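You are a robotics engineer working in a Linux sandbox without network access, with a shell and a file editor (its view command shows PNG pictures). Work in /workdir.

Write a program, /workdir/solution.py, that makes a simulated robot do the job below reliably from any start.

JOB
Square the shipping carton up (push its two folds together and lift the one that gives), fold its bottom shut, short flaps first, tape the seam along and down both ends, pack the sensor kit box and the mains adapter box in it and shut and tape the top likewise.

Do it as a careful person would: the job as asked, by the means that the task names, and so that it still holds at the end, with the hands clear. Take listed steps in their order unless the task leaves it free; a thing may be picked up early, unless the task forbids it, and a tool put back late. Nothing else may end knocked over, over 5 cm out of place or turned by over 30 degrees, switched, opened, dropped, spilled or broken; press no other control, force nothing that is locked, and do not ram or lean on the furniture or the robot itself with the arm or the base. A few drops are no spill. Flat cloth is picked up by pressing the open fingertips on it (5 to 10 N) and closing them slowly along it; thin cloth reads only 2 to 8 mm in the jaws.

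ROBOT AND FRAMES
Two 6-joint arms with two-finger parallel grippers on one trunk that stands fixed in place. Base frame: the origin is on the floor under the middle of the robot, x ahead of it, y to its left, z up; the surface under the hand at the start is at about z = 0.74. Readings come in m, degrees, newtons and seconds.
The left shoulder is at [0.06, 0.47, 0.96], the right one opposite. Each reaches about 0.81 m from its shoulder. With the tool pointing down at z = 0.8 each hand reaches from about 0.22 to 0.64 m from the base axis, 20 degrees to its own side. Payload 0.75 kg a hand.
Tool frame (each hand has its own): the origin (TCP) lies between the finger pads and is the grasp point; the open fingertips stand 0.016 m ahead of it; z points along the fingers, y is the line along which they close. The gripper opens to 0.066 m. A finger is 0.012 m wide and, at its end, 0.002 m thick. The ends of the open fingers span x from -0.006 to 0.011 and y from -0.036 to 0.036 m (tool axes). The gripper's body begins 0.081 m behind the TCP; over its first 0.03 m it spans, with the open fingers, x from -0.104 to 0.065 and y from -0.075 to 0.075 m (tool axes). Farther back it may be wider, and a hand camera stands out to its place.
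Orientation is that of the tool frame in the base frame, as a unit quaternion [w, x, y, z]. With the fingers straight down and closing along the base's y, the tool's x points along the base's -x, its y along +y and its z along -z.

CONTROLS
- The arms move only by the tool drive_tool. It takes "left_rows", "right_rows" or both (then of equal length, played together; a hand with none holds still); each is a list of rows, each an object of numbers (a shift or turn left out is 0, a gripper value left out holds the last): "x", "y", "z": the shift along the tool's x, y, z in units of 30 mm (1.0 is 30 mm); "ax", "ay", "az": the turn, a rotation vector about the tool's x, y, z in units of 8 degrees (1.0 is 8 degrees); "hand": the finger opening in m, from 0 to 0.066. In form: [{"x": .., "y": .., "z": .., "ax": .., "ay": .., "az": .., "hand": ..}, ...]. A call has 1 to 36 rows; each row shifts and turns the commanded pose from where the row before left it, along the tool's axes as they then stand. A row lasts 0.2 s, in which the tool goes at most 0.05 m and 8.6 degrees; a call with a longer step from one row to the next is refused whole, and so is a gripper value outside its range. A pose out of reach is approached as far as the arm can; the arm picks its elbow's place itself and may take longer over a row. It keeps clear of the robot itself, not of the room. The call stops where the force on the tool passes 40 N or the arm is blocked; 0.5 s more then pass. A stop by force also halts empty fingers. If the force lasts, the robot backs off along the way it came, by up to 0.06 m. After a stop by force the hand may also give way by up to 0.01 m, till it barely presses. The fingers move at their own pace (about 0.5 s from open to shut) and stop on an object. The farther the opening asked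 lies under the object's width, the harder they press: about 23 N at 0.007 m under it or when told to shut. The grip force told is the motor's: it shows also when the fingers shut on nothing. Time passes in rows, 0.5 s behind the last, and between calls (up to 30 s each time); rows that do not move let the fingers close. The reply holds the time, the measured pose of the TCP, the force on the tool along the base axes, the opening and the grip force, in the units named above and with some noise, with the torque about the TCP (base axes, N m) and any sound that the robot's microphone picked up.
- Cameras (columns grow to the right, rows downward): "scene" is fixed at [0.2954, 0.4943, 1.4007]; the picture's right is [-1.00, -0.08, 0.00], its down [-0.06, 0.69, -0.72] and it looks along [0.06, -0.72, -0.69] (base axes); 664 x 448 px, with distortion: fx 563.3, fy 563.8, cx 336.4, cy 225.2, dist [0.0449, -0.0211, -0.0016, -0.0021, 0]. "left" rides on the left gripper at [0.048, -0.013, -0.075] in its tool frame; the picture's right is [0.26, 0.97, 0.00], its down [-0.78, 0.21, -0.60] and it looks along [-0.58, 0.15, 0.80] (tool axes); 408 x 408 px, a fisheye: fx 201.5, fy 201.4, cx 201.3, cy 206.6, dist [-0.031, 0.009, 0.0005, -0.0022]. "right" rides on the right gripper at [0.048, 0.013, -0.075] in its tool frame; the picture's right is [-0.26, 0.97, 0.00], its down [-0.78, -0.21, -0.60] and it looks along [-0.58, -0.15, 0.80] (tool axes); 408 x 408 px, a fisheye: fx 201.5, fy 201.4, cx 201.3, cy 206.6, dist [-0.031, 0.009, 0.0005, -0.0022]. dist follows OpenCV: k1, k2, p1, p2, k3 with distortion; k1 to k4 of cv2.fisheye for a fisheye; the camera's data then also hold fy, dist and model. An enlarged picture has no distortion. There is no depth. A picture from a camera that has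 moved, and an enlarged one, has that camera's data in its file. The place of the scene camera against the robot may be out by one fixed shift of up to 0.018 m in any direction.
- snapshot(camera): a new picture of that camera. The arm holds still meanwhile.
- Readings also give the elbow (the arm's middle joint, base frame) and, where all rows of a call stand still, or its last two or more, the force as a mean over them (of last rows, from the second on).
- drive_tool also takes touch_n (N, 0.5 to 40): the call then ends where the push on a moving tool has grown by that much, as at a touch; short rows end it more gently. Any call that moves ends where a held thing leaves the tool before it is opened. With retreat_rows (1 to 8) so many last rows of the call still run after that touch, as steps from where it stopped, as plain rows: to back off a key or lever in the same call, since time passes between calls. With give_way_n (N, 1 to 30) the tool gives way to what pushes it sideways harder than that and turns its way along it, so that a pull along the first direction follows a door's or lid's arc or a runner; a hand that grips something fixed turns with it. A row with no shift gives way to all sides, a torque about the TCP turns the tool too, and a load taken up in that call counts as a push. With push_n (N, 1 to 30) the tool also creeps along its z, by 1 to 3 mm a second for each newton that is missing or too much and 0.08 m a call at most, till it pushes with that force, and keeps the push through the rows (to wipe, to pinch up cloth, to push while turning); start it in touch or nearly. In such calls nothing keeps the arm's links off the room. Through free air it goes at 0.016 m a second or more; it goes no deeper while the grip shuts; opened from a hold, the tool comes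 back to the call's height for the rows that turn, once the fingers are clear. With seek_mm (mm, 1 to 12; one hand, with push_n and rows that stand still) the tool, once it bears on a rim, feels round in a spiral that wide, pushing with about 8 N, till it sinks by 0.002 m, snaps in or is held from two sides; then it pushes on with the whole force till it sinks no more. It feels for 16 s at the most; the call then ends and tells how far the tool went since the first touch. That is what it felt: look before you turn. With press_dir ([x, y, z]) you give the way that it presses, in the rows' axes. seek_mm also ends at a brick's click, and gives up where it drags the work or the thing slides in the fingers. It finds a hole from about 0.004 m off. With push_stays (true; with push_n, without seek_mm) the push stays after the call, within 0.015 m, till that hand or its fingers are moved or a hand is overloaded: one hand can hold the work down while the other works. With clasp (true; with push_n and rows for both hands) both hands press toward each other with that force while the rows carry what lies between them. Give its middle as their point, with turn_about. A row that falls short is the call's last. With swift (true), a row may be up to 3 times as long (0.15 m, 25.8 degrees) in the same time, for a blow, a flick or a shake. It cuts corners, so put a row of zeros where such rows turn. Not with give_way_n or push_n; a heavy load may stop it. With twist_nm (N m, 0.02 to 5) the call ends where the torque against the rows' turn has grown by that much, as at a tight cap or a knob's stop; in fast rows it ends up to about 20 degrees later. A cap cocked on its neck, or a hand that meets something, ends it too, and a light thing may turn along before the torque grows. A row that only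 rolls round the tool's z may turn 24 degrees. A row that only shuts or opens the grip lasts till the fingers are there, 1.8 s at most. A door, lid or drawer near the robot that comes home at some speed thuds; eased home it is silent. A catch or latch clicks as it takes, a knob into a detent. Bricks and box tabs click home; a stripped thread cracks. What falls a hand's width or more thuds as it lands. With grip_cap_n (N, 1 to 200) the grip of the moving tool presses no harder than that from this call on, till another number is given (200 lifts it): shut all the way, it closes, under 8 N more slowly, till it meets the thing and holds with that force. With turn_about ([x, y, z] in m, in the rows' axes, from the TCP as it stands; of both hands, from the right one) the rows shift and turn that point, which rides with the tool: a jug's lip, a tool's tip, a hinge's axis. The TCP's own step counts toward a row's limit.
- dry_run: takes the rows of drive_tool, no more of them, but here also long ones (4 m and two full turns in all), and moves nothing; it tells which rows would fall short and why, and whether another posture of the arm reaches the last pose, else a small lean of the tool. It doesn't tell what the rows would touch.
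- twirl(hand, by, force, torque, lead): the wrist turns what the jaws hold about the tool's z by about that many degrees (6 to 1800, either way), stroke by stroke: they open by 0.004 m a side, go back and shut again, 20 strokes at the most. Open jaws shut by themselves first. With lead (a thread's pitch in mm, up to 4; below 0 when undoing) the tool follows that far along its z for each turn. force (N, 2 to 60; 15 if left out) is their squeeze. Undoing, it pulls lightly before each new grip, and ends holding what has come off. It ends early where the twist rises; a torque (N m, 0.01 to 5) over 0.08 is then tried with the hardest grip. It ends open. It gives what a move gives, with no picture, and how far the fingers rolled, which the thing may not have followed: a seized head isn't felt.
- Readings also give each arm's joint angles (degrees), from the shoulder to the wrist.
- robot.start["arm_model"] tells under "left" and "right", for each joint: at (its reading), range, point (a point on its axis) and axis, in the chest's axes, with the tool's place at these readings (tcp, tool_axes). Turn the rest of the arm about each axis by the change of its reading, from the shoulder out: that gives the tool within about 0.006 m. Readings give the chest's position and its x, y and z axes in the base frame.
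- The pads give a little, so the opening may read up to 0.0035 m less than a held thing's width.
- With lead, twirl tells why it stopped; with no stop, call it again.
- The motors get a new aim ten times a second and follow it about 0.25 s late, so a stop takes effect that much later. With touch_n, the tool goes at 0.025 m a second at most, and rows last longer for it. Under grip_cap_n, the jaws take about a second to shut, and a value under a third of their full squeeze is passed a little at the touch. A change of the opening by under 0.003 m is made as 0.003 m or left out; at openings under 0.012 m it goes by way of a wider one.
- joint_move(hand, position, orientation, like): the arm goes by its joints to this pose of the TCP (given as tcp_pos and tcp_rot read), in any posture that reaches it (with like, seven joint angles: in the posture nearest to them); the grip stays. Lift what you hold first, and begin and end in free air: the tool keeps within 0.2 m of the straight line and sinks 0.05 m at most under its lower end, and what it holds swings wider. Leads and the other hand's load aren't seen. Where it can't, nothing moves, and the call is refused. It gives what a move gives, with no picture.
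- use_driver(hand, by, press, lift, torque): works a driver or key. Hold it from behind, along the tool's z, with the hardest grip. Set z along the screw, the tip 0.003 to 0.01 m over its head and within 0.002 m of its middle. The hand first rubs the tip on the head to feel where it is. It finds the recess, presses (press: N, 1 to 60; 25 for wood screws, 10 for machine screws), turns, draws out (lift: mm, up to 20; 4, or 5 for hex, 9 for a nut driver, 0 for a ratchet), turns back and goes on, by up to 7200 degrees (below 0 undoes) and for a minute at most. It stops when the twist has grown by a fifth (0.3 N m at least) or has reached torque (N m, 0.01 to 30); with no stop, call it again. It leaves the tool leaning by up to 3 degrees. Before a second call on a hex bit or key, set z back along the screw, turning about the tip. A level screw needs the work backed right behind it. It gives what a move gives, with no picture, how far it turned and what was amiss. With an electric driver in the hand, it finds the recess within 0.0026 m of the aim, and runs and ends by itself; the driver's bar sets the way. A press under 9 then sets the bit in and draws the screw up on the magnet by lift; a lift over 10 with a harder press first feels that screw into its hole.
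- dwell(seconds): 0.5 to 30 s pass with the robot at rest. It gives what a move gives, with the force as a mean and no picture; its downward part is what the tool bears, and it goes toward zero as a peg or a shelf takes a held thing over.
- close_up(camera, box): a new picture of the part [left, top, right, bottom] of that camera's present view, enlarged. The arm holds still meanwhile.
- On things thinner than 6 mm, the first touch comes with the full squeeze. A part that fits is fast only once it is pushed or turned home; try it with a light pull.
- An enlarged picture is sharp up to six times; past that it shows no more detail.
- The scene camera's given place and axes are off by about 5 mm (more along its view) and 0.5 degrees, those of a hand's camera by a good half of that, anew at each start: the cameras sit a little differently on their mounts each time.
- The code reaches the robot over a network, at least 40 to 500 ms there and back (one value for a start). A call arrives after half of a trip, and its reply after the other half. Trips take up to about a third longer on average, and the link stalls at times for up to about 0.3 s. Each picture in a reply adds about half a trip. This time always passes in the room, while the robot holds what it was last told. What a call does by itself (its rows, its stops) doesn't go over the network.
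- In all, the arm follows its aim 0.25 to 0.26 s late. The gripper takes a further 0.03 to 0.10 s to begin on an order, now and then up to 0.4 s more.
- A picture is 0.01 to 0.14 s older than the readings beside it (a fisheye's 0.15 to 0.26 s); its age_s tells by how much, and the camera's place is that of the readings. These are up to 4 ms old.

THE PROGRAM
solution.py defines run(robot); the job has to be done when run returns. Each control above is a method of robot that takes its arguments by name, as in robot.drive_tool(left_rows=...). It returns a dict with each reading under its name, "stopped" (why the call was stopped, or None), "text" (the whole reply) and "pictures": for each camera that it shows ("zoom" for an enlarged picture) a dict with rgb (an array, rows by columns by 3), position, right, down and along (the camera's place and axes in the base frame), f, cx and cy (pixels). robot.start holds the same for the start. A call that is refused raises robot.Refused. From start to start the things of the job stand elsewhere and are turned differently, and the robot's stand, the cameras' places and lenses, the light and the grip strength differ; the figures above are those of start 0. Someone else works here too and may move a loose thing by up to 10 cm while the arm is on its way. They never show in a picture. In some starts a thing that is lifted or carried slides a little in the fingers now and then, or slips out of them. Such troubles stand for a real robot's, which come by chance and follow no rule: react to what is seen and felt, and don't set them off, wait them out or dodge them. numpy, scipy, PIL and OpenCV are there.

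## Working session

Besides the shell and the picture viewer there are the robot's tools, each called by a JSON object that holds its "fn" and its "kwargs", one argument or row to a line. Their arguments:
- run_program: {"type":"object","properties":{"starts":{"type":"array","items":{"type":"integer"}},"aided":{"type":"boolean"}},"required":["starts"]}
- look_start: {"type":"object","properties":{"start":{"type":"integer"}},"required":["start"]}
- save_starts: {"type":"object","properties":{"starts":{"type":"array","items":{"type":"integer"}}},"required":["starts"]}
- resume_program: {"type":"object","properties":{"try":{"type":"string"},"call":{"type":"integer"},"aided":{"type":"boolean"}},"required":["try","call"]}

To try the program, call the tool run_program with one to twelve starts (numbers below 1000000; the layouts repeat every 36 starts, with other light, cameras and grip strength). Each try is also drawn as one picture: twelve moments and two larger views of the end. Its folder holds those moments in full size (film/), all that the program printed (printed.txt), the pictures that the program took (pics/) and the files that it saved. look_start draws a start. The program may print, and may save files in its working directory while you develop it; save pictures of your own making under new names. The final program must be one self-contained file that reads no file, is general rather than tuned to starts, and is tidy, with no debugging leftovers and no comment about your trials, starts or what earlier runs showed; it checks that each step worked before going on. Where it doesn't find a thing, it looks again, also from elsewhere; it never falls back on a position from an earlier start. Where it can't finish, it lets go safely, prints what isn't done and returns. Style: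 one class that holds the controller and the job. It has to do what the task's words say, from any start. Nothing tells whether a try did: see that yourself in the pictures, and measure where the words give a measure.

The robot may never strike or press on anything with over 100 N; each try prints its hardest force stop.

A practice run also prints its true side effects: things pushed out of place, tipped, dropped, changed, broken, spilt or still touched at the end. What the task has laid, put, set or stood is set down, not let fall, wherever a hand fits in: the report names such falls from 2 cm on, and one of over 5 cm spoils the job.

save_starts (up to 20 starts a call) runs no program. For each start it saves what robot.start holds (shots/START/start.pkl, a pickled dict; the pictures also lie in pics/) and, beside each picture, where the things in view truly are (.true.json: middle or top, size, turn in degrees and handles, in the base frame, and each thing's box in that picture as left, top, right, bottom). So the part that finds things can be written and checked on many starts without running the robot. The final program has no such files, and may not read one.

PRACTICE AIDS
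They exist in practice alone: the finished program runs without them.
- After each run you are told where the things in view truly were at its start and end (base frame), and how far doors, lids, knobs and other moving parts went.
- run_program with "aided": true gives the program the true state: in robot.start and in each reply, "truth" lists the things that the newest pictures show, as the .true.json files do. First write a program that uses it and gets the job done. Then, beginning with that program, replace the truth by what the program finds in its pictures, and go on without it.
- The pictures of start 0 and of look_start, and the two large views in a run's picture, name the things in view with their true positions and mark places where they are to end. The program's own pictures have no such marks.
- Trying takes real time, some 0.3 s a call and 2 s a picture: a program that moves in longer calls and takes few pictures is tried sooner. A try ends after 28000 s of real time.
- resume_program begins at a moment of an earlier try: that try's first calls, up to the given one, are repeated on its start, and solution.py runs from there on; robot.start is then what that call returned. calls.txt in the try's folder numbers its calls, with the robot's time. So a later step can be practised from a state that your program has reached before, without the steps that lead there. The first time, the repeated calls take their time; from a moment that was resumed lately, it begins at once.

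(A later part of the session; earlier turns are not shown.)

```bash
cd /workdir && cat src/b_see.py
```

```text
# ---- seeing: a view is a hand camera's picture; a shape is a thing's faces and the dark lines on it

def pixels(view, points):
    """Where points show in a fisheye view."""
    c = (points - view["position"]) @ view["axes"].T
    r = np.hypot(c[..., 0], c[..., 1]) + 1e-9
    a = np.arctan2(r, c[..., 2])
    scale = a * np.polyval([*view["dist"][::-1], 1], a * a) / r
    return np.stack([view["cx"] + view["f"] * c[..., 0] * scale, view["cy"] + view["fy"] * c[..., 1] * scale], -1)


def sample(view, uv):
    """The colours at an array of picture places."""
    flat = uv.reshape(-1, uv.shape[-2], 2).astype(np.float32)
    colours = cv2.remap(view["colour"], flat, None, cv2.INTER_LINEAR, borderMode=cv2.BORDER_REPLICATE)
    return colours.reshape(*uv.shape[:-1], 3)


def in_sight(view, points):
    """Which points lie within the view and behind no part of the robot."""
    ray = points - view["position"]
    far = np.linalg.norm(ray, axis=-1, keepdims=True)
    ray = ray / far
    seen = ray @ view["axes"][2] > np.cos(np.radians(55))
    centres, radii = view["robot"]
    offsets = centres - view["position"]
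    along = ray @ offsets.T
    hidden = (np.sum(offsets ** 2, 1) - along ** 2 < radii ** 2) & (along > 0) & (along < far)
    return seen & ~hidden.any(-1)


def behind(faces, eye, points):
    """Which points a face hides; a face is a parallelogram, given by its corners."""
    corner, a, b = faces[:, 0], faces[:, 1] - faces[:, 0], faces[:, 3] - faces[:, 0]
    ray = points - eye
    matrix = np.stack(np.broadcast_arrays(a, b, -ray[:, None]), -1) + 1e-9 * np.eye(3)
    u, v, t = np.moveaxis(np.linalg.solve(matrix, np.broadcast_to(eye - corner, matrix.shape[:-1])[..., None])[..., 0], -1, 0)
    ahead = (1 - t) * np.linalg.norm(ray, axis=1)[:, None]
    return ((abs(u - 0.5) < 0.51) & (abs(v - 0.5) < 0.51) & (t > 0) & (ahead > 0.004)).any(1)


def plate(corner, a, b):
    return [corner, corner + a, corner + a + b, corner + b]


def sides(outline):
    return [(outline[i - 1], outline[i]) for i in range(len(outline))]


def cuboid(centre, size, R):
    """A cuboid's top and side faces, and its edges."""
    low = plate(centre - R @ size / 2, R[:, 0] * size[0], R[:, 1] * size[1])
    up = R[:, 2] * size[2]
    top = [p + up for p in low]
    return [top] + [plate(p, q - p, up) for p, q in sides(low)], sides(top) + sides(low) + list(zip(low, top))


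def edge_marks(view, ends, dark, reach):
    """For short stretches of outline: their normals, and the offsets and strengths of the best edges beside them."""
    tangent = ends[:, 1] - ends[:, 0]
    normal = tangent[:, ::-1] * (-1, 1) / np.linalg.norm(tangent, axis=1)[:, None]
    line = ends[:, None, 0] + tangent[:, None] * np.linspace(0.05, 0.95, 9)[:, None]
    offsets = np.arange(-reach - 3, reach + 3.1, 0.5)
    profile = sample(view, line[:, :, None] + normal[:, None, None] * offsets[:, None]).mean(1)
    profile /= profile.mean(1, keepdims=True)
    step = profile[:, 8:-4] - profile[:, 4:-8]
    light = profile.mean(-1)
    ridge = np.maximum(np.minimum(light[:, 12:], light[:, :-12]) - light[:, 6:-6], 0)
    strength = np.where(dark[:, None], ridge, np.sqrt(step.mean(-1) ** 2 + 4 * step.var(-1)))
    before, middle, after = strength[:, :-2], strength[:, 1:-1], strength[:, 2:]
    peaks = np.where((middle > before) & (middle >= after), middle, 0)
    place = offsets[7:-7] + 0.25 * np.clip((after - before) / (2 * middle - before - after + 1e-9), -1, 1)
    best = np.argsort(-peaks, axis=1)[:, :6]
    height = np.take_along_axis(peaks, best, 1) ** 2
    return normal, np.take_along_axis(place, best, 1), height / (height + 0.04 ** 2)


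def outline(views, shape, values):
    """A shape's faces, edges and which of those are dark lines, for each view.

    The last values are six for each view: by how much its hand is turned about the tips (degrees) and shifted."""
    faces, edges, lines = shape(values[:-6 * len(views)])
    dark = np.arange(len(edges) + len(lines)) >= len(edges)
    return [[view["tips"] + (np.array(part) - view["tips"] - error[3:]) @ rotation(np.radians(error[:3]))
             for part in (faces, edges + lines)] + [dark]
            for view, error in zip(views, values[-6 * len(views):].reshape(-1, 6))]


def edge_terms(view, faces, edges, dark, nudged, reach):
    """The edges found beside the visible outline, and how far each of the nudged outlines moves towards them."""
    parts = np.clip(np.linalg.norm(np.diff(pixels(view, edges), axis=1), axis=-1)[:, 0] / 12, 1, 25).astype(int)
    which = np.repeat(np.arange(len(edges)), parts)
    shares = np.concatenate([(np.arange(n)[:, None] + (0, 1, 0.5)) / n for n in parts])[..., None]
    spots = edges[which, :1] * (1 - shares) + edges[which, 1:] * shares
    uv = pixels(view, spots)
    keep = in_sight(view, spots).all(1) & ~behind(faces, view["position"], spots[:, 2])
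    keep &= np.linalg.norm(uv[:, 1] - uv[:, 0], axis=1) > 3
    if not keep.any():
        return np.zeros((0, len(nudged))), np.zeros((0, 6)), np.zeros((0, 6))
    which, shares, uv = which[keep], shares[keep, 2], uv[keep]
    normal, place, weight = edge_marks(view, uv, dark[which], reach)
    moved = pixels(view, nudged[:, which, 0] * (1 - shares) + nudged[:, which, 1] * shares) - uv[:, 2]
    if 'DRAW' in globals(): view['drawn'] = uv, normal
    return np.sum(moved * normal, -1).T, place, weight


def align(views, shape, prior, scatter, reaches=(20, 8, 4)):
    """Fit a shape to the edges in some views, from prior values and their covariance.

    Gives the fitted values, their covariance and the share of the outline that was found."""
    count = len(prior)
    root = np.linalg.cholesky(scatter + 1e-14 * np.eye(count))
    x, random = np.zeros(count), np.random.default_rng(0)
    for reach in reaches:
        nudged = [outline(views, shape, prior + root @ (x + nudge)) for nudge in 0.01 * np.eye(count)]
        terms = [edge_terms(view, *lines, np.array([other[i][1] for other in nudged]), reach)
                 for i, (view, lines) in enumerate(zip(views, outline(views, shape, prior + root @ x)))]
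        J, place, weight = map(np.concatenate, zip(*terms))
        if len(J) < 8:
            return prior, scatter, 0.0
        J = J / 0.01
        tries = random.normal(size=(60, count))
        tries *= (np.linspace(0, 1, 60) * np.minimum(1.5, reach / np.abs(tries @ J.T).max(1)))[:, None]
        for blur in np.geomspace(reach / 5, 0.9, 10):
            match = weight * np.exp(-0.5 * ((place - (tries @ J.T)[..., None]) / blur) ** 2)
            trust = match / (match.sum(-1, keepdims=True) + 0.15) / (3 * blur ** 2)
            firmness = (J.T * trust.sum(-1)[:, None]) @ J + np.eye(count)
            tries = np.linalg.solve(firmness, ((trust * place).sum(-1) @ J - x)[..., None])[..., 0]
        found = match.max(-1)
        best = np.argmax(np.log(found + 0.15).sum(1) / 3 - 0.5 * np.sum((x + tries) ** 2, 1))
        x = x + tries[best]
    if 'DRAW' in globals(): DRAW(views, [len(t[0]) for t in terms], J @ tries[best], found[best])
    return prior + root @ x, root @ np.linalg.inv(firmness[best]) @ root.T, found[best].mean()


def finger_shape(p, R):
    corners = np.array([(0.0137, 0.0443, -0.008), (0.0091, 0.0331, 0.016), (-0.0002, 0.0323, 0.016),
                        (-0.0129, 0.0357, -0.02)])
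    edges = [edge for s in (-1, 1) for edge in sides(p + (corners * (1, s, 1)) @ R.T)[1:]]
    return lambda v: ([plate(p + R[:, 2], X, Y)], edges, [])


def box_shape(name, floor, screens):
    def shape(v):
        faces, edges = cuboid(vec(v[0], v[1], floor + BOXES[name][2] / 2), BOXES[name], turn(2, v[2]))
        return [*faces, *screens], edges, []
    return shape


def gun_shape(p, G):
    """The tape gun: its handle, the rims of its roll and its roller, and the dark core of the roll."""
    def ring(centre, radius, count):
        return p + (centre + radius * turn(2, np.linspace(0, 360, count, endpoint=False))[:, :, 0]) @ G.T
    faces, edges = cuboid(p, vec(0.129, 0.0212, 0.028), G)
    lines, waist, half = [], ring(ROLL, 0.052, 12), 0.026 * G[:, 2]
    faces += [plate(a - half, b - a, 2 * half) for a, b in sides(waist)] + [waist[k::3] for k in range(3)]
    for side in (Z, -Z):
        edges += sides(ring(ROLL + 0.026 * side, 0.054, 30)) + sides(ring(ROLLER + 0.027 * side, 0.0125, 8))
        lines += sides(ring(ROLL + 0.026 * side, 0.0368, 24))
    return faces, edges, lines


def pack_shape(v):
    """The flat carton: its outline, the slots between the upper layer's flaps, and their creases."""
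    def at(along, across):
        height = TABLE + np.interp(along, (-0.18, -0.03), (0.007, 0.0135))
        return vec(v[0], v[1], height) + turn(2, v[2]) @ vec(along, across, 0)
    edges = [(at(-0.1808, -0.1237), at(-0.1808, 0.1237)), (at(0.1804, -0.127), at(0.1804, 0.127))]
    lines = []
    for s in (-1, 1):
        edges += [(at(-0.1808, s * 0.1237), at(-0.0295, s * 0.1237)), (at(-0.0295, s * 0.127), at(0.1804, s * 0.127))]
        lines += [(at(-0.0295, s * 0.053), at(-0.0295, s * 0.12)), (at(-0.0295, s * 0.0513), at(0.1804, s * 0.0513)),
                  (at(-0.0295, s * 0.047), at(-0.1808, s * 0.047))]
    return [plate(vec(0, 0, TABLE), X, Y)], edges, lines


def carton_frame(stance, x, y, yaw, shear=0.0):
    """The carton's middle and its axes, which are skew by `shear` degrees while it is not square."""
    skew = np.column_stack([X, heading(90 - shear), Z])
    if stance == "lying":
        return vec(x, y, TABLE + SKIN + WIDE * skew[1, 1]), turn(2, yaw) @ turn(0, -90) @ skew
    return vec(x, y, MIDDLE_HEIGHT[stance]), turn(2, yaw) @ skew


def shut_shape(stance):
    def shape(v):
        height = MIDDLE_HEIGHT[stance] + HIGH_HINGE + SKIN - TABLE
        return *cuboid(vec(v[0], v[1], TABLE + height / 2), vec(2 * (LONG + SKIN), 2 * (WIDE + SKIN), height), turn(2, v[2])), []
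    return shape


def carton_shape(stance):
    """The opened carton, from its x, y, yaw and shear and the angles of its upper flaps."""
    def shape(v):
        centre, C = carton_frame(stance, *v[:4])
        faces, edges = [], []
        for (name, out), angle in zip(FLAPS.items(), v[4:]):
            hinge, (along, away, off) = flap_frame(name, angle)[0], flap_frame(name, angle)[1].T
            half = abs(along @ (LONG, WIDE, 0))
            depth = 2 * hinge[2] + (SKIN if stance == "upright" else FLAP)
            wall = plate(hinge + out * SKIN - along * (half + SKIN), 2 * along * (half + SKIN), -Z * depth)
            flap = plate(hinge + off * SKIN / 2 - along * (half - 0.003), 2 * along * (half - 0.003), away * FLAP)
            faces += [wall, flap]
            edges += sides(wall)[2:] + sides(flap)
        return centre + np.array(faces) @ C.T, list(centre + np.array(edges) @ C.T), []
    return shape


# Colours as log brightness, log red/green and log green/blue against the table's wood: their middle and their spread.
COLOURS = {PACK: ((-0.05, 0.06, 0.08), (0.25, 0.05, 0.06)), KIT: ((0.3, -0.11, -0.23), (0.22, 0.08, 0.08)),
           ADAPTER: ((-0.13, -0.65, -0.26), (0.3, 0.25, 0.12)), GUN: ((-0.45, 0.82, -0.14), (0.35, 0.25, 0.15)),
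           "table": ((-0.12, 0.02, 0.03), (0.36, 0.09, 0.11))}
CELL = 0.005
GRID = np.stack(np.meshgrid(np.arange(0.05, 0.9, CELL), np.arange(-0.8, 0.65, CELL), [0.0], indexing="ij"), -1)[:, :, 0]


def tints(view, points):
    return np.log(sample(view, pixels(view, points))) @ np.array([[1 / 3, 1, 0], [1 / 3, -1, 1], [1 / 3, 0, -1]])


def chart(view, name, height):
    """A view laid onto a level plane: how much each cell has a thing's colour, and which cells show."""
    points = GRID + Z * height
    tint, seen = tints(view, points), in_sight(view, points)
    wood = tint[seen & (abs(tint[..., 1] - 0.15) < 0.15) & (abs(tint[..., 2] - 0.28) < 0.2)]
    if len(wood) < 200:
        return np.zeros(seen.shape), np.zeros_like(seen)
    wood = wood[wood[:, 0] > np.percentile(wood[:, 0], 40)]
    middle, spread = COLOURS[name]
    tint = np.minimum(tint - np.median(wood, 0), (0.3, np.inf, np.inf))
    return np.exp(-0.5 * np.sum(((tint - middle) / spread) ** 2, -1)) * seen, seen


def footprint(name, points, margin=0.0):
    """Which points, in a thing's own frame, lie on its coloured top (the gun's handle) or within a margin of it."""
    half = BOXES[name][:2] / 2 if name in BOXES else vec(0.18, 0.125) if name == PACK else vec(0.065, 0.012)
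    return np.all(abs(points[..., :2]) < half + margin, -1)


def candidates(views, name, floor, count=3):
    """The places (x, y, yaw) where a thing's colour and outline stand out most from what it lies on, and by how much."""
    match, seen = np.sum([chart(view, name, floor + (0.01 if name == PACK else 0.037)) for view in views], 0)
    bare = np.max([chart(view, "table", TABLE)[0] > 0.25 for view in views], 0) | (floor == DECK)
    layers = np.dstack([match / np.maximum(seen, 1), bare & (seen > 0), seen > 0]).astype(np.float32)
    span = np.arange(-50, 51) * CELL
    patch = np.stack(np.meshgrid(span, span, [0.0], indexing="ij"), -1)[:, :, 0]
    yaws, scores = np.arange(0, 180, 6), []
    for yaw in yaws:
        core, inside, around = (footprint(name, patch @ turn(2, yaw), margin) for margin in (-0.03, 0, 0.025))
        sums = np.array([cv2.filter2D(layers, -1, (mask / mask.sum()).astype(np.float32), borderType=cv2.BORDER_CONSTANT)
                         for mask in (inside & ~core, around & ~inside)])
        on, beside = sums / np.maximum(sums[..., 2:], 0.05)
        shown = np.clip(sums[..., 2].min(0), 0, 1)
        scores.append((on[..., 0] - beside[..., 0]) * np.minimum(beside[..., 1] / 0.7, 1) * np.sqrt(shown))
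    scores, found = np.array(scores), []
    for _ in range(count):
        k, i, j = np.unravel_index(scores.argmax(), scores.shape)
        found.append((vec(*GRID[i, j, :2], yaws[k]), scores[k, i, j]))
        scores[:, np.linalg.norm(GRID - GRID[i, j], axis=-1) < 0.04] = -1
    return found
```

```bash
cd /workdir && sed -n '/MARK stood/,$p' runs/106_start10/log.txt | cut -c1-190 | head -40; echo; sed -n '/MARK stood/,$p' runs/106_start19/log.txt | cut -c1-190 | head -16
```

```text
== MARK stood call 139 t=303.7 real=533
[150] fold 0 wall 82 l1 r0 f0 b0 c=[0.381 0.001 0.866] yaw=92 tilt=90       l dp=[-1.  1. -2.] F=[-4.  6. -1.] w=0.0656 r dp=[ 2. -0. -0.] F=[-3. -2.  1.] w=0.0
[152] fold end wall 87 l128 r0 f-2 b0 c=[ 0.385 -0.004  0.866] yaw=92 tilt=90       l dp=[ 2. -0. -0.] F=[ 2. -2.  8.] w=0.066 r dp=[ 5. -2. -1.] F=[ 1. -2. -0.] w=0.0
[155] pinched wall 76 l172 r0 f-1 b0 c=[0.402 0.002 0.867] yaw=104 tilt=90       l dp=[-1. -0. -1.] F=[-1.  0. -0.] w=0.0068 r dp=[ 4. -0. -1.] F=[ 0. -0. -0.] w=0.0
[162] fold 0 wall 76 l172 r0 f-1 b0 c=[0.404 0.002 0.867] yaw=104 tilt=90       l dp=[-1.  0. -1.] F=[0. 0. 0.] w=0.0068 r dp=[-1. -2. -1.] F=[-4. -5. -1.] w=0.0656
[164] fold end wall 71 l172 r58 f-1 b-26 c=[0.416 0.011 0.866] yaw=108 tilt=90       l dp=[ 5.  6. -2.] F=[ 5. -2. -0.] w=0.0068 r dp=[16.  4. 43.] F=[-1. -6. 31.] w=0.0656
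[167] pinched wall 76 l172 r53 f-1 b-16 c=[0.41  0.006 0.866] yaw=106 tilt=90       l dp=[ 2.  3. -2.] F=[ 3. -3. -1.] w=0.0068 r dp=[ 9.  9. 35.] F=[ 1.  1. 18.] w=0.0048
[173] inv true 411 27 106 13 169 29 -1 -11 | guess -28 -27 -15 | fit 6 -1 -0 -1 -87 67 0 -0 [64.    0.62]
== MARK short call 173 t=362.3 real=624
[187] inv true 386 -3 92 2 113 29 -1 -11 | guess 4 3 -2 | fit 7 1 0 -0 -31 66 -2 -0 [0.56 0.38]
[200] fold 0 wall 89 l105 r29 f-1 b2 c=[ 0.382 -0.005  0.866] yaw=87 tilt=90       l dp=[-7. -5.  1.] F=[-4.  4.  1.] w=0.066 r dp=[10. -8. -3.] F=[12.  5.  8.] w=0.0
  !![201] stopped in row 16 (right hand): the force on the tool passed its limit at 40 N (the readings are from after the stop); the commanded pose is now the measured one
Could not fold its bottom shut: stopped in row 16 (right hand): the force on the tool passed its limit at 40 N.
   at call 201 433.1 ['shut_bottom', 'fold_flap', 'fold', 'go', 'play']
[213] inv true 358 -12 69 2 105 30 -1 -1 | guess 35 11 23 | fit 5 -1 -0 -1 -8 62 -1 -1 [6.   0.57]
[227] inv true 382 -3 90 3 105 30 -1 -1 | guess 8 3 -0 | fit 2 1 -1 -1 -2 65 4 -5 [0.59 0.27]
[240] fold 0 wall 92 l105 r30 f-1 b4 c=[ 0.376 -0.004  0.866] yaw=82 tilt=90       l dp=[-6. -4.  1.] F=[-3.  3.  1.] w=0.066 r dp=[ 9. -7. -7.] F=[11.  3.  6.] w=0.0
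  !![241] stopped in row 16 (right hand): the force on the tool passed its limit at 43 N (the readings are from after the stop); the commanded pose is now the measured one
Could not fold its bottom shut: stopped in row 16 (right hand): the force on the tool passed its limit at 43 N.
   at call 241 511.7 ['shut_bottom', 'fold_flap', 'fold', 'go', 'play']
[254] inv true 328 8 61 2 105 30 -1 -1 | guess 57 -10 28 | fit 7 1 1 1 -6 65 -2 -5 [38.    0.77]
GAVE UP shut1

== MARK stood call 225 t=504.7 real=856
[239] fold 0 wall 83 l3 r0 f0 b0 c=[0.397 0.01  0.866] yaw=95 tilt=90       l dp=[-1.  1. -2.] F=[-4.  6. -0.] w=0.0653 r dp=[ 2. -0.  2.] F=[-3. -2.  1.] w=0.0
[241] fold end wall 87 l128 r0 f-2 b0 c=[0.4   0.01  0.866] yaw=95 tilt=90       l dp=[-0.  1. -3.] F=[ 2. -2.  5.] w=0.0658 r dp=[2. 1. 1.] F=[-2. -1.  0.] w=0.0
[244] pinched wall 80 l172 r0 f-1 b0 c=[0.413 0.01  0.867] yaw=102 tilt=90       l dp=[-0.  1. -2.] F=[ 1. -2.  1.] w=0.0071 r dp=[2. 1. 1.] F=[-1.  0.  1.] w=0.0
[251] fold 0 wall 80 l172 r0 f-1 b0 c=[0.414 0.01  0.867] yaw=103 tilt=90       l dp=[-1.  2. -2.] F=[ 1. -0. -0.] w=0.007 r dp=[-0. -2. -1.] F=[-4. -5. -1.] w=0.066
[253] fold end wall 73 l172 r60 f-1 b-26 c=[0.424 0.019 0.866] yaw=107 tilt=90       l dp=[ 3.  8. -3.] F=[2. 3. 0.] w=0.0073 r dp=[18.  3. 44.] F=[-2. -4. 31.] w=0.066
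[256] pinched wall 78 l172 r58 f-1 b-16 c=[0.42  0.014 0.866] yaw=105 tilt=90       l dp=[ 2.  5. -2.] F=[-0.  2. -0.] w=0.007 r dp=[10. 10. 38.] F=[ 1.  2. 18.] w=0.0054
[262] inv true 420 34 105 10 165 31 -1 -10 | guess -30 -32 -12 | fit -2 -7 -1 -2 -63 60 1 -1 [12.    0.63]
== MARK short call 262 t=569.4 real=920
[276] inv true 395 4 92 3 114 31 -1 -10 | guess -5 -4 -2 | fit -6 -5 -0 -1 -1 54 4 -2 [0.61 0.51]
[289] fold 0 wall 87 l105 r31 f-1 b2 c=[0.386 0.001 0.867] yaw=90 tilt=90       l dp=[-8. -6. -0.] F=[-5.  3.  1.] w=0.0655 r dp=[11. -7.  3.] F=[13.  7. 17.] w=0.0
  !![290] stopped in row 13 (right hand): the force on the tool passed its limit at 40 N (the readings are from after the stop); the commanded pose is now the measured one
Could not fold its bottom shut: stopped in row 13 (right hand): the force on the tool passed its limit at 40 N.
   at call 290 625.6 ['shut_bottom', 'fold_flap', 'fold', 'go', 'play']
[303] inv true 332 -5 68 2 105 31 -1 -1 | guess 57 4 24 | fit -0 -3 -1 0 -6 54 5 -9 [38.    0.71]
[319] inv true 391 5 90 2 105 31 -1 -1 | guess -1 -5 0 | fit -5 -4 -0 0 -2 51 5 -6 [0.6  0.23]
```

```bash
cd /workdir && for s in 0 14 30 7; do echo "== $s"; sed -n '/MARK stood/,/MARK carried/p' runs/103_start$s/log.txt | cut -c1-170 | head -18; done; echo; sed -n '/MARK K /,$p' runs/103_start5/log.txt | cut -c1-170 | head -20
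```

```text
== 0
== MARK stood call 122 t=230.0 real=323
[142] inv true 380 2 95 2 106 107 -1 -1 | guess -9 -1 0 | fit -3 3 -1 0 -1 -2 4 -4 [0.67 0.63]
== MARK short call 142 t=259.9 real=361
[157] long down wall 87 l91 r92 f-1 b90 c=[ 0.368 -0.001  0.866] yaw=85 tilt=90       l dp=[-10.  -4.  -1.] F=[-3. -2. -0.] w=0.0655 r dp=[ 8. -3.  3.] F=[ 6.  0. 18.] w=
[167] long down wall 88 l91 r92 f33 b90 c=[ 0.382 -0.01   0.866] yaw=82 tilt=90       l dp=[-20. -16.  40.] F=[-17.  13.  33.] w=0.0632 r dp=[ 23. -13.   2.] F=[14. -1. 1
[172] inv true 386 -4 83 2 91 92 18 53 | guess -8 9 11 | fit -4 0 1 -1 11 10 36 1 [0.59 0.35]
== MARK shut1 call 172 t=305.6 real=421
   station [  0.39   -0.155 127.   ] 8
  !![173] left hand out of reach, approached as far as the arm can: row 20 (row 20: the arm can't take that pose from this posture; short by 0.007 m and 1.0 degrees)
[188] inv true 394 -150 128 2 91 92 18 53 | guess -4 -5 -1 | fit 0 3 -2 -1 6 12 38 -1 [0.62 0.31]
== MARK carried call 188 t=338.7 real=467
== 14
== MARK stood call 133 t=241.9 real=355
[151] inv true 382 5 93 2 112 112 -1 -1 | guess -9 0 -0 | fit 0 1 -0 0 -1 -2 4 -2 [0.63 0.59]
== MARK short call 151 t=270.0 real=396
[166] long down wall 88 l94 r94 f-1 b90 c=[0.362 0.    0.866] yaw=90 tilt=90       l dp=[-13.  -9.  -1.] F=[-4. -0. -0.] w=0.0658 r dp=[ 9. -2.  2.] F=[ 7. -1. 24.] w=0.0
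  !![174] stopped in row 2 (left hand): the force on the tool passed its limit at 40 N (the readings are from after the stop); the commanded pose is now the measured one
Could not fold its bottom shut: stopped in row 2 (left hand): the force on the tool passed its limit at 40 N.
   at call 174 305.4 ['shut_bottom', 'fold_long_flap', 'go', 'play']
[182] inv true 388 -13 88 2 94 94 11 53 | guess -6 19 5 | fit 5 4 -0 -2 16 15 -0 38 [0.59 0.58]
[197] long down wall 87 l94 r94 f11 b90 c=[ 0.388 -0.012  0.866] yaw=88 tilt=90       l dp=[ 1. -1.  0.] F=[-2.  4.  1.] w=0.0658 r dp=[ 21. -12.   3.] F=[2. 2. 8.] w=0.0
[206] long down wall 92 l94 r94 f90 b90 c=[ 0.398 -0.022  0.866] yaw=83 tilt=90       l dp=[ 3. -0.  5.] F=[-0.  1. 14.] w=0.0658 r dp=[ 29. -21.   3.] F=[ 1. -3. 10.] w=
[211] inv true 397 -24 84 2 94 94 46 53 | guess -4 15 4 | fit 2 14 1 2 14 17 -2 1 [0.63 0.57]
== MARK shut1 call 211 t=363.9 real=533
   station [  0.39   -0.155 127.   ] 8
[227] inv true 388 -154 125 2 94 94 46 53 | guess 3 -1 2 | fit 6 5 1 -0 3 17 -2 -1 [0.63 0.29]
== MARK carried call 227 t=391.7 real=576
== 30
== MARK stood call 123 t=243.3 real=346
[140] inv true 392 4 89 2 108 109 -1 -1 | guess -5 -3 1 | fit -2 -2 0 0 -1 -2 3 -4 [0.65 0.59]
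== MARK short call 140 t=270.4 real=382
[155] long down wall 88 l92 r92 f-1 b90 c=[ 0.382 -0.006  0.866] yaw=86 tilt=90       l dp=[-13.  -7.   2.] F=[-6.  2.  2.] w=0.0661 r dp=[ 17. -10.   3.] F=[ 8. -1. 25.]
  !![163] stopped in row 2 (left hand): the force on the tool passed its limit at 41 N (the readings are from after the stop); the commanded pose is now the measured one
Could not fold its bottom shut: stopped in row 2 (left hand): the force on the tool passed its limit at 41 N.
   at call 163 307.2 ['shut_bottom', 'fold_long_flap', 'go', 'play']
[171] inv true 412 -24 85 2 92 92 12 53 | guess -22 26 4 | fit 2 -4 -0 0 18 8 0 33 [12.    0.61]
[187] inv true 390 -2 92 3 92 92 12 53 | guess 0 2 -2 | fit 3 -3 -0 -0 17 12 1 32 [0.61 0.61]
[203] long down wall 87 l92 r92 f12 b89 c=[ 0.396 -0.001  0.866] yaw=91 tilt=90       l dp=[-1. -3.  2.] F=[-2.  3.  2.] w=0.0658 r dp=[ 24. -14.   4.] F=[2. 0. 8.] w=0.0
[212] long down wall 92 l92 r92 f33 b90 c=[ 0.42  -0.009  0.866] yaw=84 tilt=90       l dp=[-7. -9. 33.] F=[-11.   9.  30.] w=0.0644 r dp=[ 38. -26.   3.] F=[ 8. -1.  7.]
[217] inv true 429 -9 89 2 92 92 15 53 | guess -36 5 2 | fit 1 -0 0 1 16 11 2 32 [12.    0.64]
Could not fold its bottom shut: the carton slid away under a flap.
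   at call 217 395.9 ['shut_bottom', 'let_up']
[221] inv true 429 -9 89 2 92 92 15 53 | guess 1 -0 0 | fit 0 -2 -0 0 11 -1 1 -43 [0.64 0.62 0.63]
[237] inv true 395 -2 92 3 92 92 15 53 | guess -5 2 -2 | fit 2 -3 -0 0 -1 -2 0 -54 [0.64 0.64]
[252] long down wall 87 l92 r92 f15 b88 c=[ 0.4   -0.001  0.866] yaw=91 tilt=90       l dp=[-1. -1.  1.] F=[-1.  3.  1.] w=0.0658 r dp=[ 23. -15.   5.] F=[3. 1. 7.] w=0.0
[262] long down wall 92 l92 r92 f5 b90 c=[ 0.434 -0.009  0.866] yaw=83 tilt=90       l dp=[-23. -13.  -7.] F=[-8. -1.  8.] w=0.0658 r dp=[ 33. -23.   3.] F=[ 4. -0.  7.] 
== 7
== MARK stood call 135 t=254.1 real=383
[155] inv true 386 -9 96 3 106 105 -1 -1 | guess -3 12 2 | fit 1 12 1 -1 -2 -1 3 -0 [0.64 0.52]
== MARK short call 155 t=284.3 real=422
[169] long down wall 87 l99 r99 f-1 b74 c=[ 0.372 -0.024  0.866] yaw=82 tilt=90       l dp=[-13.  -6.  -0.] F=[-4. -3. -1.] w=0.0659 r dp=[ 18. -10.  17.] F=[ 8.  3. 12.]
[179] long down wall 87 l98 r99 f90 b90 c=[ 0.374 -0.024  0.866] yaw=81 tilt=90       l dp=[ 1. -3.  5.] F=[-0.  2. 15.] w=0.0659 r dp=[ 8. -8.  7.] F=[ 1. -2. 13.] w=0.0
[184] inv true 373 -23 82 3 92 95 47 53 | guess 14 26 15 | fit 1 9 -1 0 12 7 -2 0 [6.   0.63]
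== MARK shut1 call 184 t=328.9 real=484
   station [  0.39   -0.155 127.   ] 8
[198] inv true 388 -150 128 2 92 95 47 53 | guess 2 -5 -1 | fit 1 7 2 0 9 12 5 0 [0.58 0.26]
[212] inv true 380 -158 127 2 92 95 47 53 | guess 10 4 0 | fit 4 7 2 1 16 11 5 -0 [0.56 0.57]
== MARK carried call 212 t=378.1 real=559

== MARK K call 751 t=1258.3 real=2339
  !![762] stopped in row 13 (left hand): the force on the tool passed its limit at 57 N (the readings are from after the stop); the commanded pose is now the measured one
Could not fold its top shut: stopped in row 13 (left hand): the force on the tool passed its limit at 57 N.
   at call 762 1276.5 ['shut_top', 'fold_short_flaps', 'fold', 'go', 'play']
[774] upr true 378 25 90 -3 44 5 -29 -24 | guess -2 -24 0 | fit 5 6 1 1 -45 0 1 -0 [8.   0.67]
[788] upr true 386 -4 88 -2 44 5 -29 -24 | guess 4 4 2 | fit 4 5 -0 1 -49 1 1 -0 [0.66 0.48]
  !![801] stopped in row 13 (left hand): the force on the tool passed its limit at 43 N (the readings are from after the stop); the commanded pose is now the measured one
Could not fold its top shut: stopped in row 13 (left hand): the force on the tool passed its limit at 43 N.
   at call 801 1340.7 ['shut_top', 'fold_short_flaps', 'fold', 'go', 'play']
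[813] upr true 396 26 89 -2 45 5 -29 -24 | guess -6 -24 -0 | fit 6 6 0 1 -57 0 1 -1 [8.   0.66]
[828] upr true 386 -4 88 -2 45 5 -29 -24 | guess 4 4 2 | fit 4 5 1 1 -51 1 1 -0 [0.62 0.59]
  !![839] stopped in row 13 (left hand): the force on the tool passed its limit at 45 N (the readings are from after the stop); the commanded pose is now the measured one
Could not fold its top shut: stopped in row 13 (left hand): the force on the tool passed its limit at 45 N.
   at call 839 1407.3 ['shut_top', 'fold_short_flaps', 'fold', 'go', 'play']
[851] upr true 396 28 87 -2 46 5 -29 -24 | guess -6 -27 2 | fit 6 6 0 1 -58 -0 1 -1 [8.   0.66]
[867] upr true 383 -5 88 -3 46 5 -29 -24 | guess 7 5 2 | fit 7 5 0 1 -70 1 0 -0 [0.65 0.42]
  !![877] stopped in row 13 (left hand): the force on the tool passed its limit at 54 N (the readings are from after the stop); the commanded pose is now the measured one
Could not fold its top shut: stopped in row 13 (left hand): the force on the tool passed its limit at 54 N.
   at call 877 1475.6 ['shut_top', 'fold_short_flaps', 'fold', 'go', 'play']
[889] upr true 394 24 89 -2 46 5 -29 -24 | guess -4 -24 -1 | fit 6 5 0 1 -73 0 1 -0 [8.   0.65]
```

```bash
cd /workdir && for s in 8 13 28; do echo "== $s"; sed -n '/MARK parkK/,$p' runs/106_start$s/log.txt | cut -c1-170 | head -32; done
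```

```text
== 8
== MARK parkK call 59 t=112.1 real=228
   goal [ 0.39  -0.06   0.747] -90
   recheck flat carton [  0.3021  -0.1331 -86.6019] 0.66
   flat c err [-3.  2.] -0.1 [ 0.3021 -0.1331] -87
   recheck flat carton [  0.3958  -0.0617 -85.2795] 0.03
   flat c err [-4.  2.] 0.2 [ 0.3336 -0.1003] -102
   recheck flat carton [  0.3849  -0.0676 -87.7139] 0.07
   flat c err [-3.  2.] -0.0 [ 0.348  -0.0945] -105
   recheck flat carton [  0.3895  -0.0529 -91.0923] 0.04
Could not square the carton up: can't find the flat carton.
   at call 111 212.6 ['square_up', 'line_up_pack', 'see_pack', 'recheck', 'find']
   goal [ 0.39  -0.06   0.747] -90
   recheck flat carton [  0.3785  -0.0634 -90.7116] 0.07
Could not square the carton up: can't find the flat carton.
   at call 129 237.0 ['square_up', 'line_up_pack', 'see_pack', 'recheck', 'find']
GAVE UP popped
== 13
== MARK parkK call 60 t=120.0 real=290
   goal [ 0.365 -0.045  0.747] -97
   recheck flat carton [  0.3106  -0.039  -81.2205] 0.7
   flat c err [1. 8.] 0.5 [ 0.3106 -0.039 ] -81
   recheck flat carton [   0.3449   -0.0522 -104.5731] 0.67
   flat c err [3. 8.] 0.8 [ 0.3449 -0.0522] -105
  !![78] right hand out of reach, approached as far as the arm can: row 2 (row 2: the arm would meet the robot's body; short by 0.005 m and 0.0 degrees)
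   recheck flat carton [   0.3448   -0.0519 -104.6522] 0.67
   flat c err [3. 8.] 0.8 [ 0.3448 -0.0519] -105
  !![91] right hand out of reach, approached as far as the arm can: row 2 (row 2: the arm would meet the robot's body; short by 0.004 m and 0.0 degrees)
   recheck flat carton [   0.3453   -0.0517 -104.6737] 0.67
   flat c err [3. 8.] 0.7 [ 0.3453 -0.0517] -105
  !![104] right hand out of reach, approached as far as the arm can: row 2 (row 2: the arm would meet the robot's body; short by 0.004 m and 0.0 degrees)
   recheck flat carton [   0.3453   -0.0515 -104.6298] 0.66
   flat c err [3. 8.] 0.8 [ 0.3453 -0.0515] -105
  !![116] right hand out of reach, approached as far as the arm can: row 3 (row 3: the arm would meet the robot's body; short by 0.009 m and 0.0 degrees)
   recheck flat carton [   0.3451   -0.0516 -104.6859] 0.67
   flat c err [3. 8.] 0.7 [ 0.3451 -0.0516] -105
  !![128] right hand out of reach, approached as far as the arm can: row 3 (row 3: the arm would meet the robot's body; short by 0.009 m and 0.0 degrees)
   recheck flat carton [   0.3452   -0.0516 -104.6328] 0.68
   flat c err [3. 8.] 0.8 [ 0.3452 -0.0516] -105
  !![142] right hand out of reach, approached as far as the arm can: row 2 (row 2: the arm would meet the robot's body; short by 0.004 m and 0.0 degrees)
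Could not square the carton up: the flat carton doesn't slide into place.
   at call 146 280.4 ['square_up', 'line_up_pack']
   goal [ 0.365 -0.045  0.747] -97
  !![150] right hand out of reach, approached as far as the arm can: row 1 (row 1: the arm can't take that pose from this posture; short by 0.007 m and 5.0 degrees)
   recheck flat carton [   0.3446   -0.0518 -104.6527] 0.68
   flat c err [3. 8.] 0.8 [ 0.3446 -0.0518] -105
   recheck flat carton [   0.348    -0.0535 -105.9656] 0.67
   flat c err [3. 7.] 0.9 [ 0.348  -0.0535] -106
  !![169] right hand out of reach, approached as far as the arm can: row 3 (row 3: the arm would meet the robot's body; short by 0.009 m and 0.0 degrees)
   recheck flat carton [   0.3482   -0.0525 -106.0231] 0.67
== 28
== MARK parkK call 54 t=104.7 real=263
   goal [ 0.365 -0.045  0.747] -90
   recheck flat carton [  0.4251  -0.0372 -89.8505] 0.7
   flat c err [-0.  3.] 0.5 [ 0.4251 -0.0372] -90
   recheck flat carton [  0.3742  -0.0427 -89.3159] 0.22
   flat c err [-1.  3.] -0.1 [ 0.4054 -0.0329] -77
   recheck flat carton [  0.3742  -0.041  -88.5725] 0.18
   flat c err [-1.  3.] -0.1 [ 0.4016 -0.0457] -75
   recheck flat carton [  0.3744  -0.0493 -89.0188] 0.19
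   flat c err [-2.  3.] 0.0 [ 0.3972 -0.0507] -76
   recheck flat carton [  0.3751  -0.04   -89.2426] 0.21
   flat c err [-0.  2.] -0.2 [ 0.3962 -0.0526] -77
   recheck flat carton [  0.3739  -0.0422 -88.8113] 0.2
   flat c err [-2.  3.] -0.3 [ 0.392  -0.0531] -78
   recheck flat carton [  0.3886  -0.0525 -80.1906] 0.72
   flat c err [-3.  4.] -0.4 [ 0.3886 -0.0525] -80
Could not square the carton up: the flat carton doesn't slide into place.
   at call 134 262.7 ['square_up', 'line_up_pack']
   goal [ 0.365 -0.045  0.747] -97
   recheck flat carton [  0.3875  -0.0546 -81.0246] 0.73
   flat c err [-3.  2.] -0.3 [ 0.3875 -0.0546] -81
   recheck flat carton [  0.3893  -0.0585 -87.5031] 0.73
   flat c err [-4.  4.] -0.4 [ 0.3893 -0.0585] -88
   recheck flat carton [  0.3885  -0.0586 -89.4229] 0.72
   flat c err [-4.  4.] -0.1 [ 0.3885 -0.0586] -89
   recheck flat carton [  0.3861  -0.0587 -90.0596] 0.73
   flat c err [-3.  3.] -0.4 [ 0.3861 -0.0587] -90
   recheck flat carton [  0.3843  -0.0574 -91.1308] 0.73
   flat c err [-3.  4.] -0.2 [ 0.3843 -0.0574] -91
   recheck flat carton [  0.3827  -0.0571 -90.8709] 0.73
   flat c err [-4.  3.] 0.1 [ 0.3827 -0.0571] -91
   recheck flat carton [  0.3829  -0.0571 -91.3497] 0.74
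```

```bash
cd /workdir && for s in 4 10 11 15 19 24 27; do echo "== $s"; sed -n '/MARK parkK/,/MARK stood/p' runs/106_start$s/log.txt | grep -v -E "recheck|!!" | cut -c1-130 ; done; for s in 16 18; do echo "== $s"; cut -c1-200 runs/106_start$s/log.txt | head -20; done
```

```text
== 4
== MARK parkK call 56 t=103.2 real=236
   goal [ 0.39  -0.06   0.747] -90
   flat c err [5. 6.] 0.3 [ 0.4726 -0.1655] -53
   flat c err [-1.  5.] -0.5 [ 0.4031 -0.0746] -82
   flat c err [0. 6.] -0.1 [ 0.3967 -0.0675] -88
== MARK lined call 80 t=153.6 real=332
[113] lyi true 395 -50 92 22 0 0 0 0 | guess 1 13 0 | fit -0 7 -0 -0 -2 -0 0 -2 [0.65]
== MARK popped call 113 t=209.0 real=445
[129] inv true 382 -8 95 7 0 0 0 0 | guess 8 8 -5 | fit -0 8 -1 0 1 -1 1 -5 [0.68 0.25]
== MARK stood call 129 t=256.1 real=526
== 10
== MARK parkK call 77 t=160.4 real=292
   goal [ 0.37  -0.045  0.747] -90
   flat c err [7. 2.] -0.1 [ 0.478  -0.1045] -83
   flat c err [6. 3.] 0.2 [ 0.3762 -0.0458] -89
== MARK lined call 90 t=190.0 real=348
[124] lyi true 368 -24 90 21 0 0 0 0 | guess 8 9 1 | fit 2 -0 0 -0 -2 -0 5 -1 [0.7]
== MARK popped call 124 t=253.6 real=466
[139] inv true 380 -1 91 5 0 0 0 0 | guess 11 1 -1 | fit 3 1 -0 0 2 2 1 -5 [0.67 0.39]
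== MARK stood call 139 t=303.7 real=533
== 11
== MARK parkK call 55 t=93.6 real=201
   goal [ 0.39  -0.06   0.747] -90
   flat c err [-7. -2.] -0.1 [ 0.4253 -0.1905] -67
   flat c err [-8. -3.] -0.5 [ 0.3925 -0.0684] -91
== MARK lined call 69 t=121.5 real=255
Could not square the carton up: the flat carton doesn't open.
   at call 87 152.1 ['square_up', 'lift_fold']
   goal [ 0.39  -0.06   0.747] -90
   flat c err [-7. -3.] -0.5 [ 0.3946 -0.063 ] -91
== MARK lined call 95 t=163.2 real=321
[129] lyi true 400 -44 88 19 0 -0 0 0 | guess -4 10 0 | fit -12 -5 -1 -1 -1 -1 -2 -1 [0.69]
== MARK popped call 129 t=216.4 real=444
[145] inv true 388 3 94 6 0 -0 0 0 | guess 2 -3 -4 | fit -18 -3 -1 -0 1 3 2 -2 [0.67 0.26]
== MARK stood call 145 t=260.4 real=504
== 15
== MARK parkK call 74 t=139.6 real=301
   goal [ 0.39  -0.06   0.747] -90
   flat c err [-0. -1.] -0.4 [ 0.4824 -0.1759] -55
   flat c err [-2.  1.] -0.3 [ 0.3942 -0.0639] -90
== MARK lined call 87 t=169.7 real=348
[120] lyi true 404 -45 90 18 0 0 0 0 | guess -9 11 -0 | fit -4 -0 -0 -1 -1 0 -2 -2 [0.72]
== MARK popped call 120 t=227.5 real=467
Could not stand it on its top: no hand can reach.
   at call 121 234.2 ['stand_up', 'clasp', 'approach']
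[139] inv true 386 3 92 3 0 0 0 0 | guess 4 -3 -2 | fit -2 -1 -0 0 -1 -2 2 -6 [0.7  0.27]
== MARK stood call 139 t=279.4 real=547
== 19
== MARK parkK call 53 t=117.5 real=284
   goal [ 0.365 -0.045  0.747] -90
   flat c err [-3. -5.] -0.5 [ 0.4228 -0.0453] -90
   flat c err [-2. -5.] -0.4 [ 0.4042 -0.0393] -77
   flat c err [-1. -8.] -0.4 [ 0.3993 -0.0495] -77
   flat c err [-2. -6.] -0.5 [ 0.3956 -0.0495] -77
   flat c err [-5. -5.] -0.5 [ 0.3912 -0.0498] -78
   flat c err [-5. -5.] -0.4 [ 0.3907 -0.0522] -81
   flat c err [-5. -4.] -0.3 [ 0.3885 -0.0518] -82
Could not square the carton up: the flat carton doesn't slide into place.
   at call 127 283.6 ['square_up', 'line_up_pack']
   goal [ 0.365 -0.045  0.747] -90
   flat c err [-4. -5.] -0.2 [ 0.3866 -0.0527] -82
   flat c err [-4. -4.] -0.4 [ 0.3851 -0.0521] -83
   flat c err [-4. -5.] -0.3 [ 0.3832 -0.0517] -82
   flat c err [-4. -5.] -0.5 [ 0.3808 -0.0522] -83
   flat c err [-4. -5.] -0.1 [ 0.3806 -0.0538] -86
== MARK lined call 177 t=387.7 real=734
[210] lyi true 380 -33 93 18 0 0 0 0 | guess -2 9 1 | fit -6 -4 -0 -1 -2 0 -1 -2 [0.66]
== MARK popped call 210 t=450.1 real=800
[225] inv true 394 5 93 5 0 0 0 0 | guess -5 -5 -3 | fit -5 -3 -0 1 2 -2 1 -4 [0.68 0.27]
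== MARK stood call 225 t=504.7 real=856
== 24
== MARK parkK call 70 t=121.1 real=307
   goal [ 0.34  -0.045  0.747] -97
   flat c err [-3. -2.] -0.1 [ 0.4569 -0.0821] 9
   flat c err [-5. -3.] 0.3 [ 0.3604 -0.0562] -11
   flat c err [-5. -3.] 0.2 [ 0.3642 -0.06  ] -34
   flat c err [-5. -2.] 0.1 [ 0.3508 -0.0536] -66
   flat c err [-6. -1.] 0.4 [ 0.3583 -0.0589] -87
   flat c err [-6. -2.] -0.3 [ 0.3505 -0.0538] -90
   flat c err [-5. -3.] 0.4 [ 0.3504 -0.055 ] -93
== MARK lined call 136 t=260.3 real=585
[169] lyi true 356 -44 87 20 0 -0 0 0 | guess -4 19 0 | fit -7 -3 -0 1 -2 1 -1 -1 [0.69]
== MARK popped call 169 t=315.0 real=688
[185] inv true 390 1 91 4 0 -0 0 0 | guess 0 -1 -1 | fit -6 -3 -0 -0 -1 2 1 -3 [0.67 0.33]
== MARK stood call 185 t=364.9 real=754
== 27
== MARK parkK call 58 t=123.2 real=272
   goal [ 0.42  -0.06   0.747] -90
   flat c err [3. 3.] 0.5 [ 0.464 -0.023] -94
   flat c err [2. 2.] 0.5 [ 0.4243 -0.0568] -91
== MARK lined call 72 t=151.3 real=323
[102] lyi true 420 -46 88 19 0 -0 0 0 | guess 4 19 1 | fit -2 2 1 0 -2 0 2 -1 [0.72]
== MARK popped call 102 t=207.7 real=422
[116] inv true 407 -4 92 4 0 -0 0 0 | guess 8 4 -2 | fit -1 3 1 0 2 1 4 -5 [0.7  0.31]
== MARK stood call 116 t=252.2 real=511
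== 16
== MARK survey call 22 t=35.8 real=100
Could not set the mains adapter box aside: no hand can reach.
   at call 22 35.8 ['park', 'draw_nearer', 'come_to', 'approach']
Could not set the mains adapter box aside: no hand can reach.
   at call 22 35.8 ['park', 'draw_nearer', 'come_to', 'approach']
GAVE UP parkA
== 18
== MARK survey call 22 t=34.2 real=97
   recheck mains adapter box [  0.4753   0.0851 139.7385] 0.87
   mains  err [-3. 11.] 0.7
   recheck mains adapter box [  0.4092   0.0617 142.6381] 0.91
   recheck mains adapter box [  0.4095   0.063  143.1447] 0.82
   mains  err [-3. 10.] 0.1
== MARK parkA call 51 t=85.3 real=191
   recheck sensor kit box [  0.5869  -0.0327 163.7959] 0.93
   sensor err [-4. 13.] 0.8
   recheck sensor kit box [  0.5201  -0.0092 163.5538] 0.88
  !![66] left hand out of reach, approached as far as the arm can: row 1 (row 1: the arm would meet the other arm; short by 0.003 m and 0.0 degrees)
   recheck sensor kit box [  0.5268  -0.0135 163.4612] 0.79
   sensor err [-0. 10.] 0.5
  !![71] left hand out of reach, approached as far as the arm can: row 3 (row 3: the arm would meet the other arm; short by 0.01 m and 0.0 degrees)
Could not set the sensor kit box aside: the grip on the sensor kit box missed.
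   at call 78 119.8 ['park', 'pick']
  !![81] left hand out of reach, approached as far as the arm can: row 1 (row 1: the arm would meet the other arm; short by 0.006 m and 0.0 degrees)
   recheck sensor kit box [  0.5264  -0.0028 164.98  ] 0.38
   recheck sensor kit box [  0.5303   0.0043 155.657 ] 0.84
   sensor err [-2. 12.] 0.7
```

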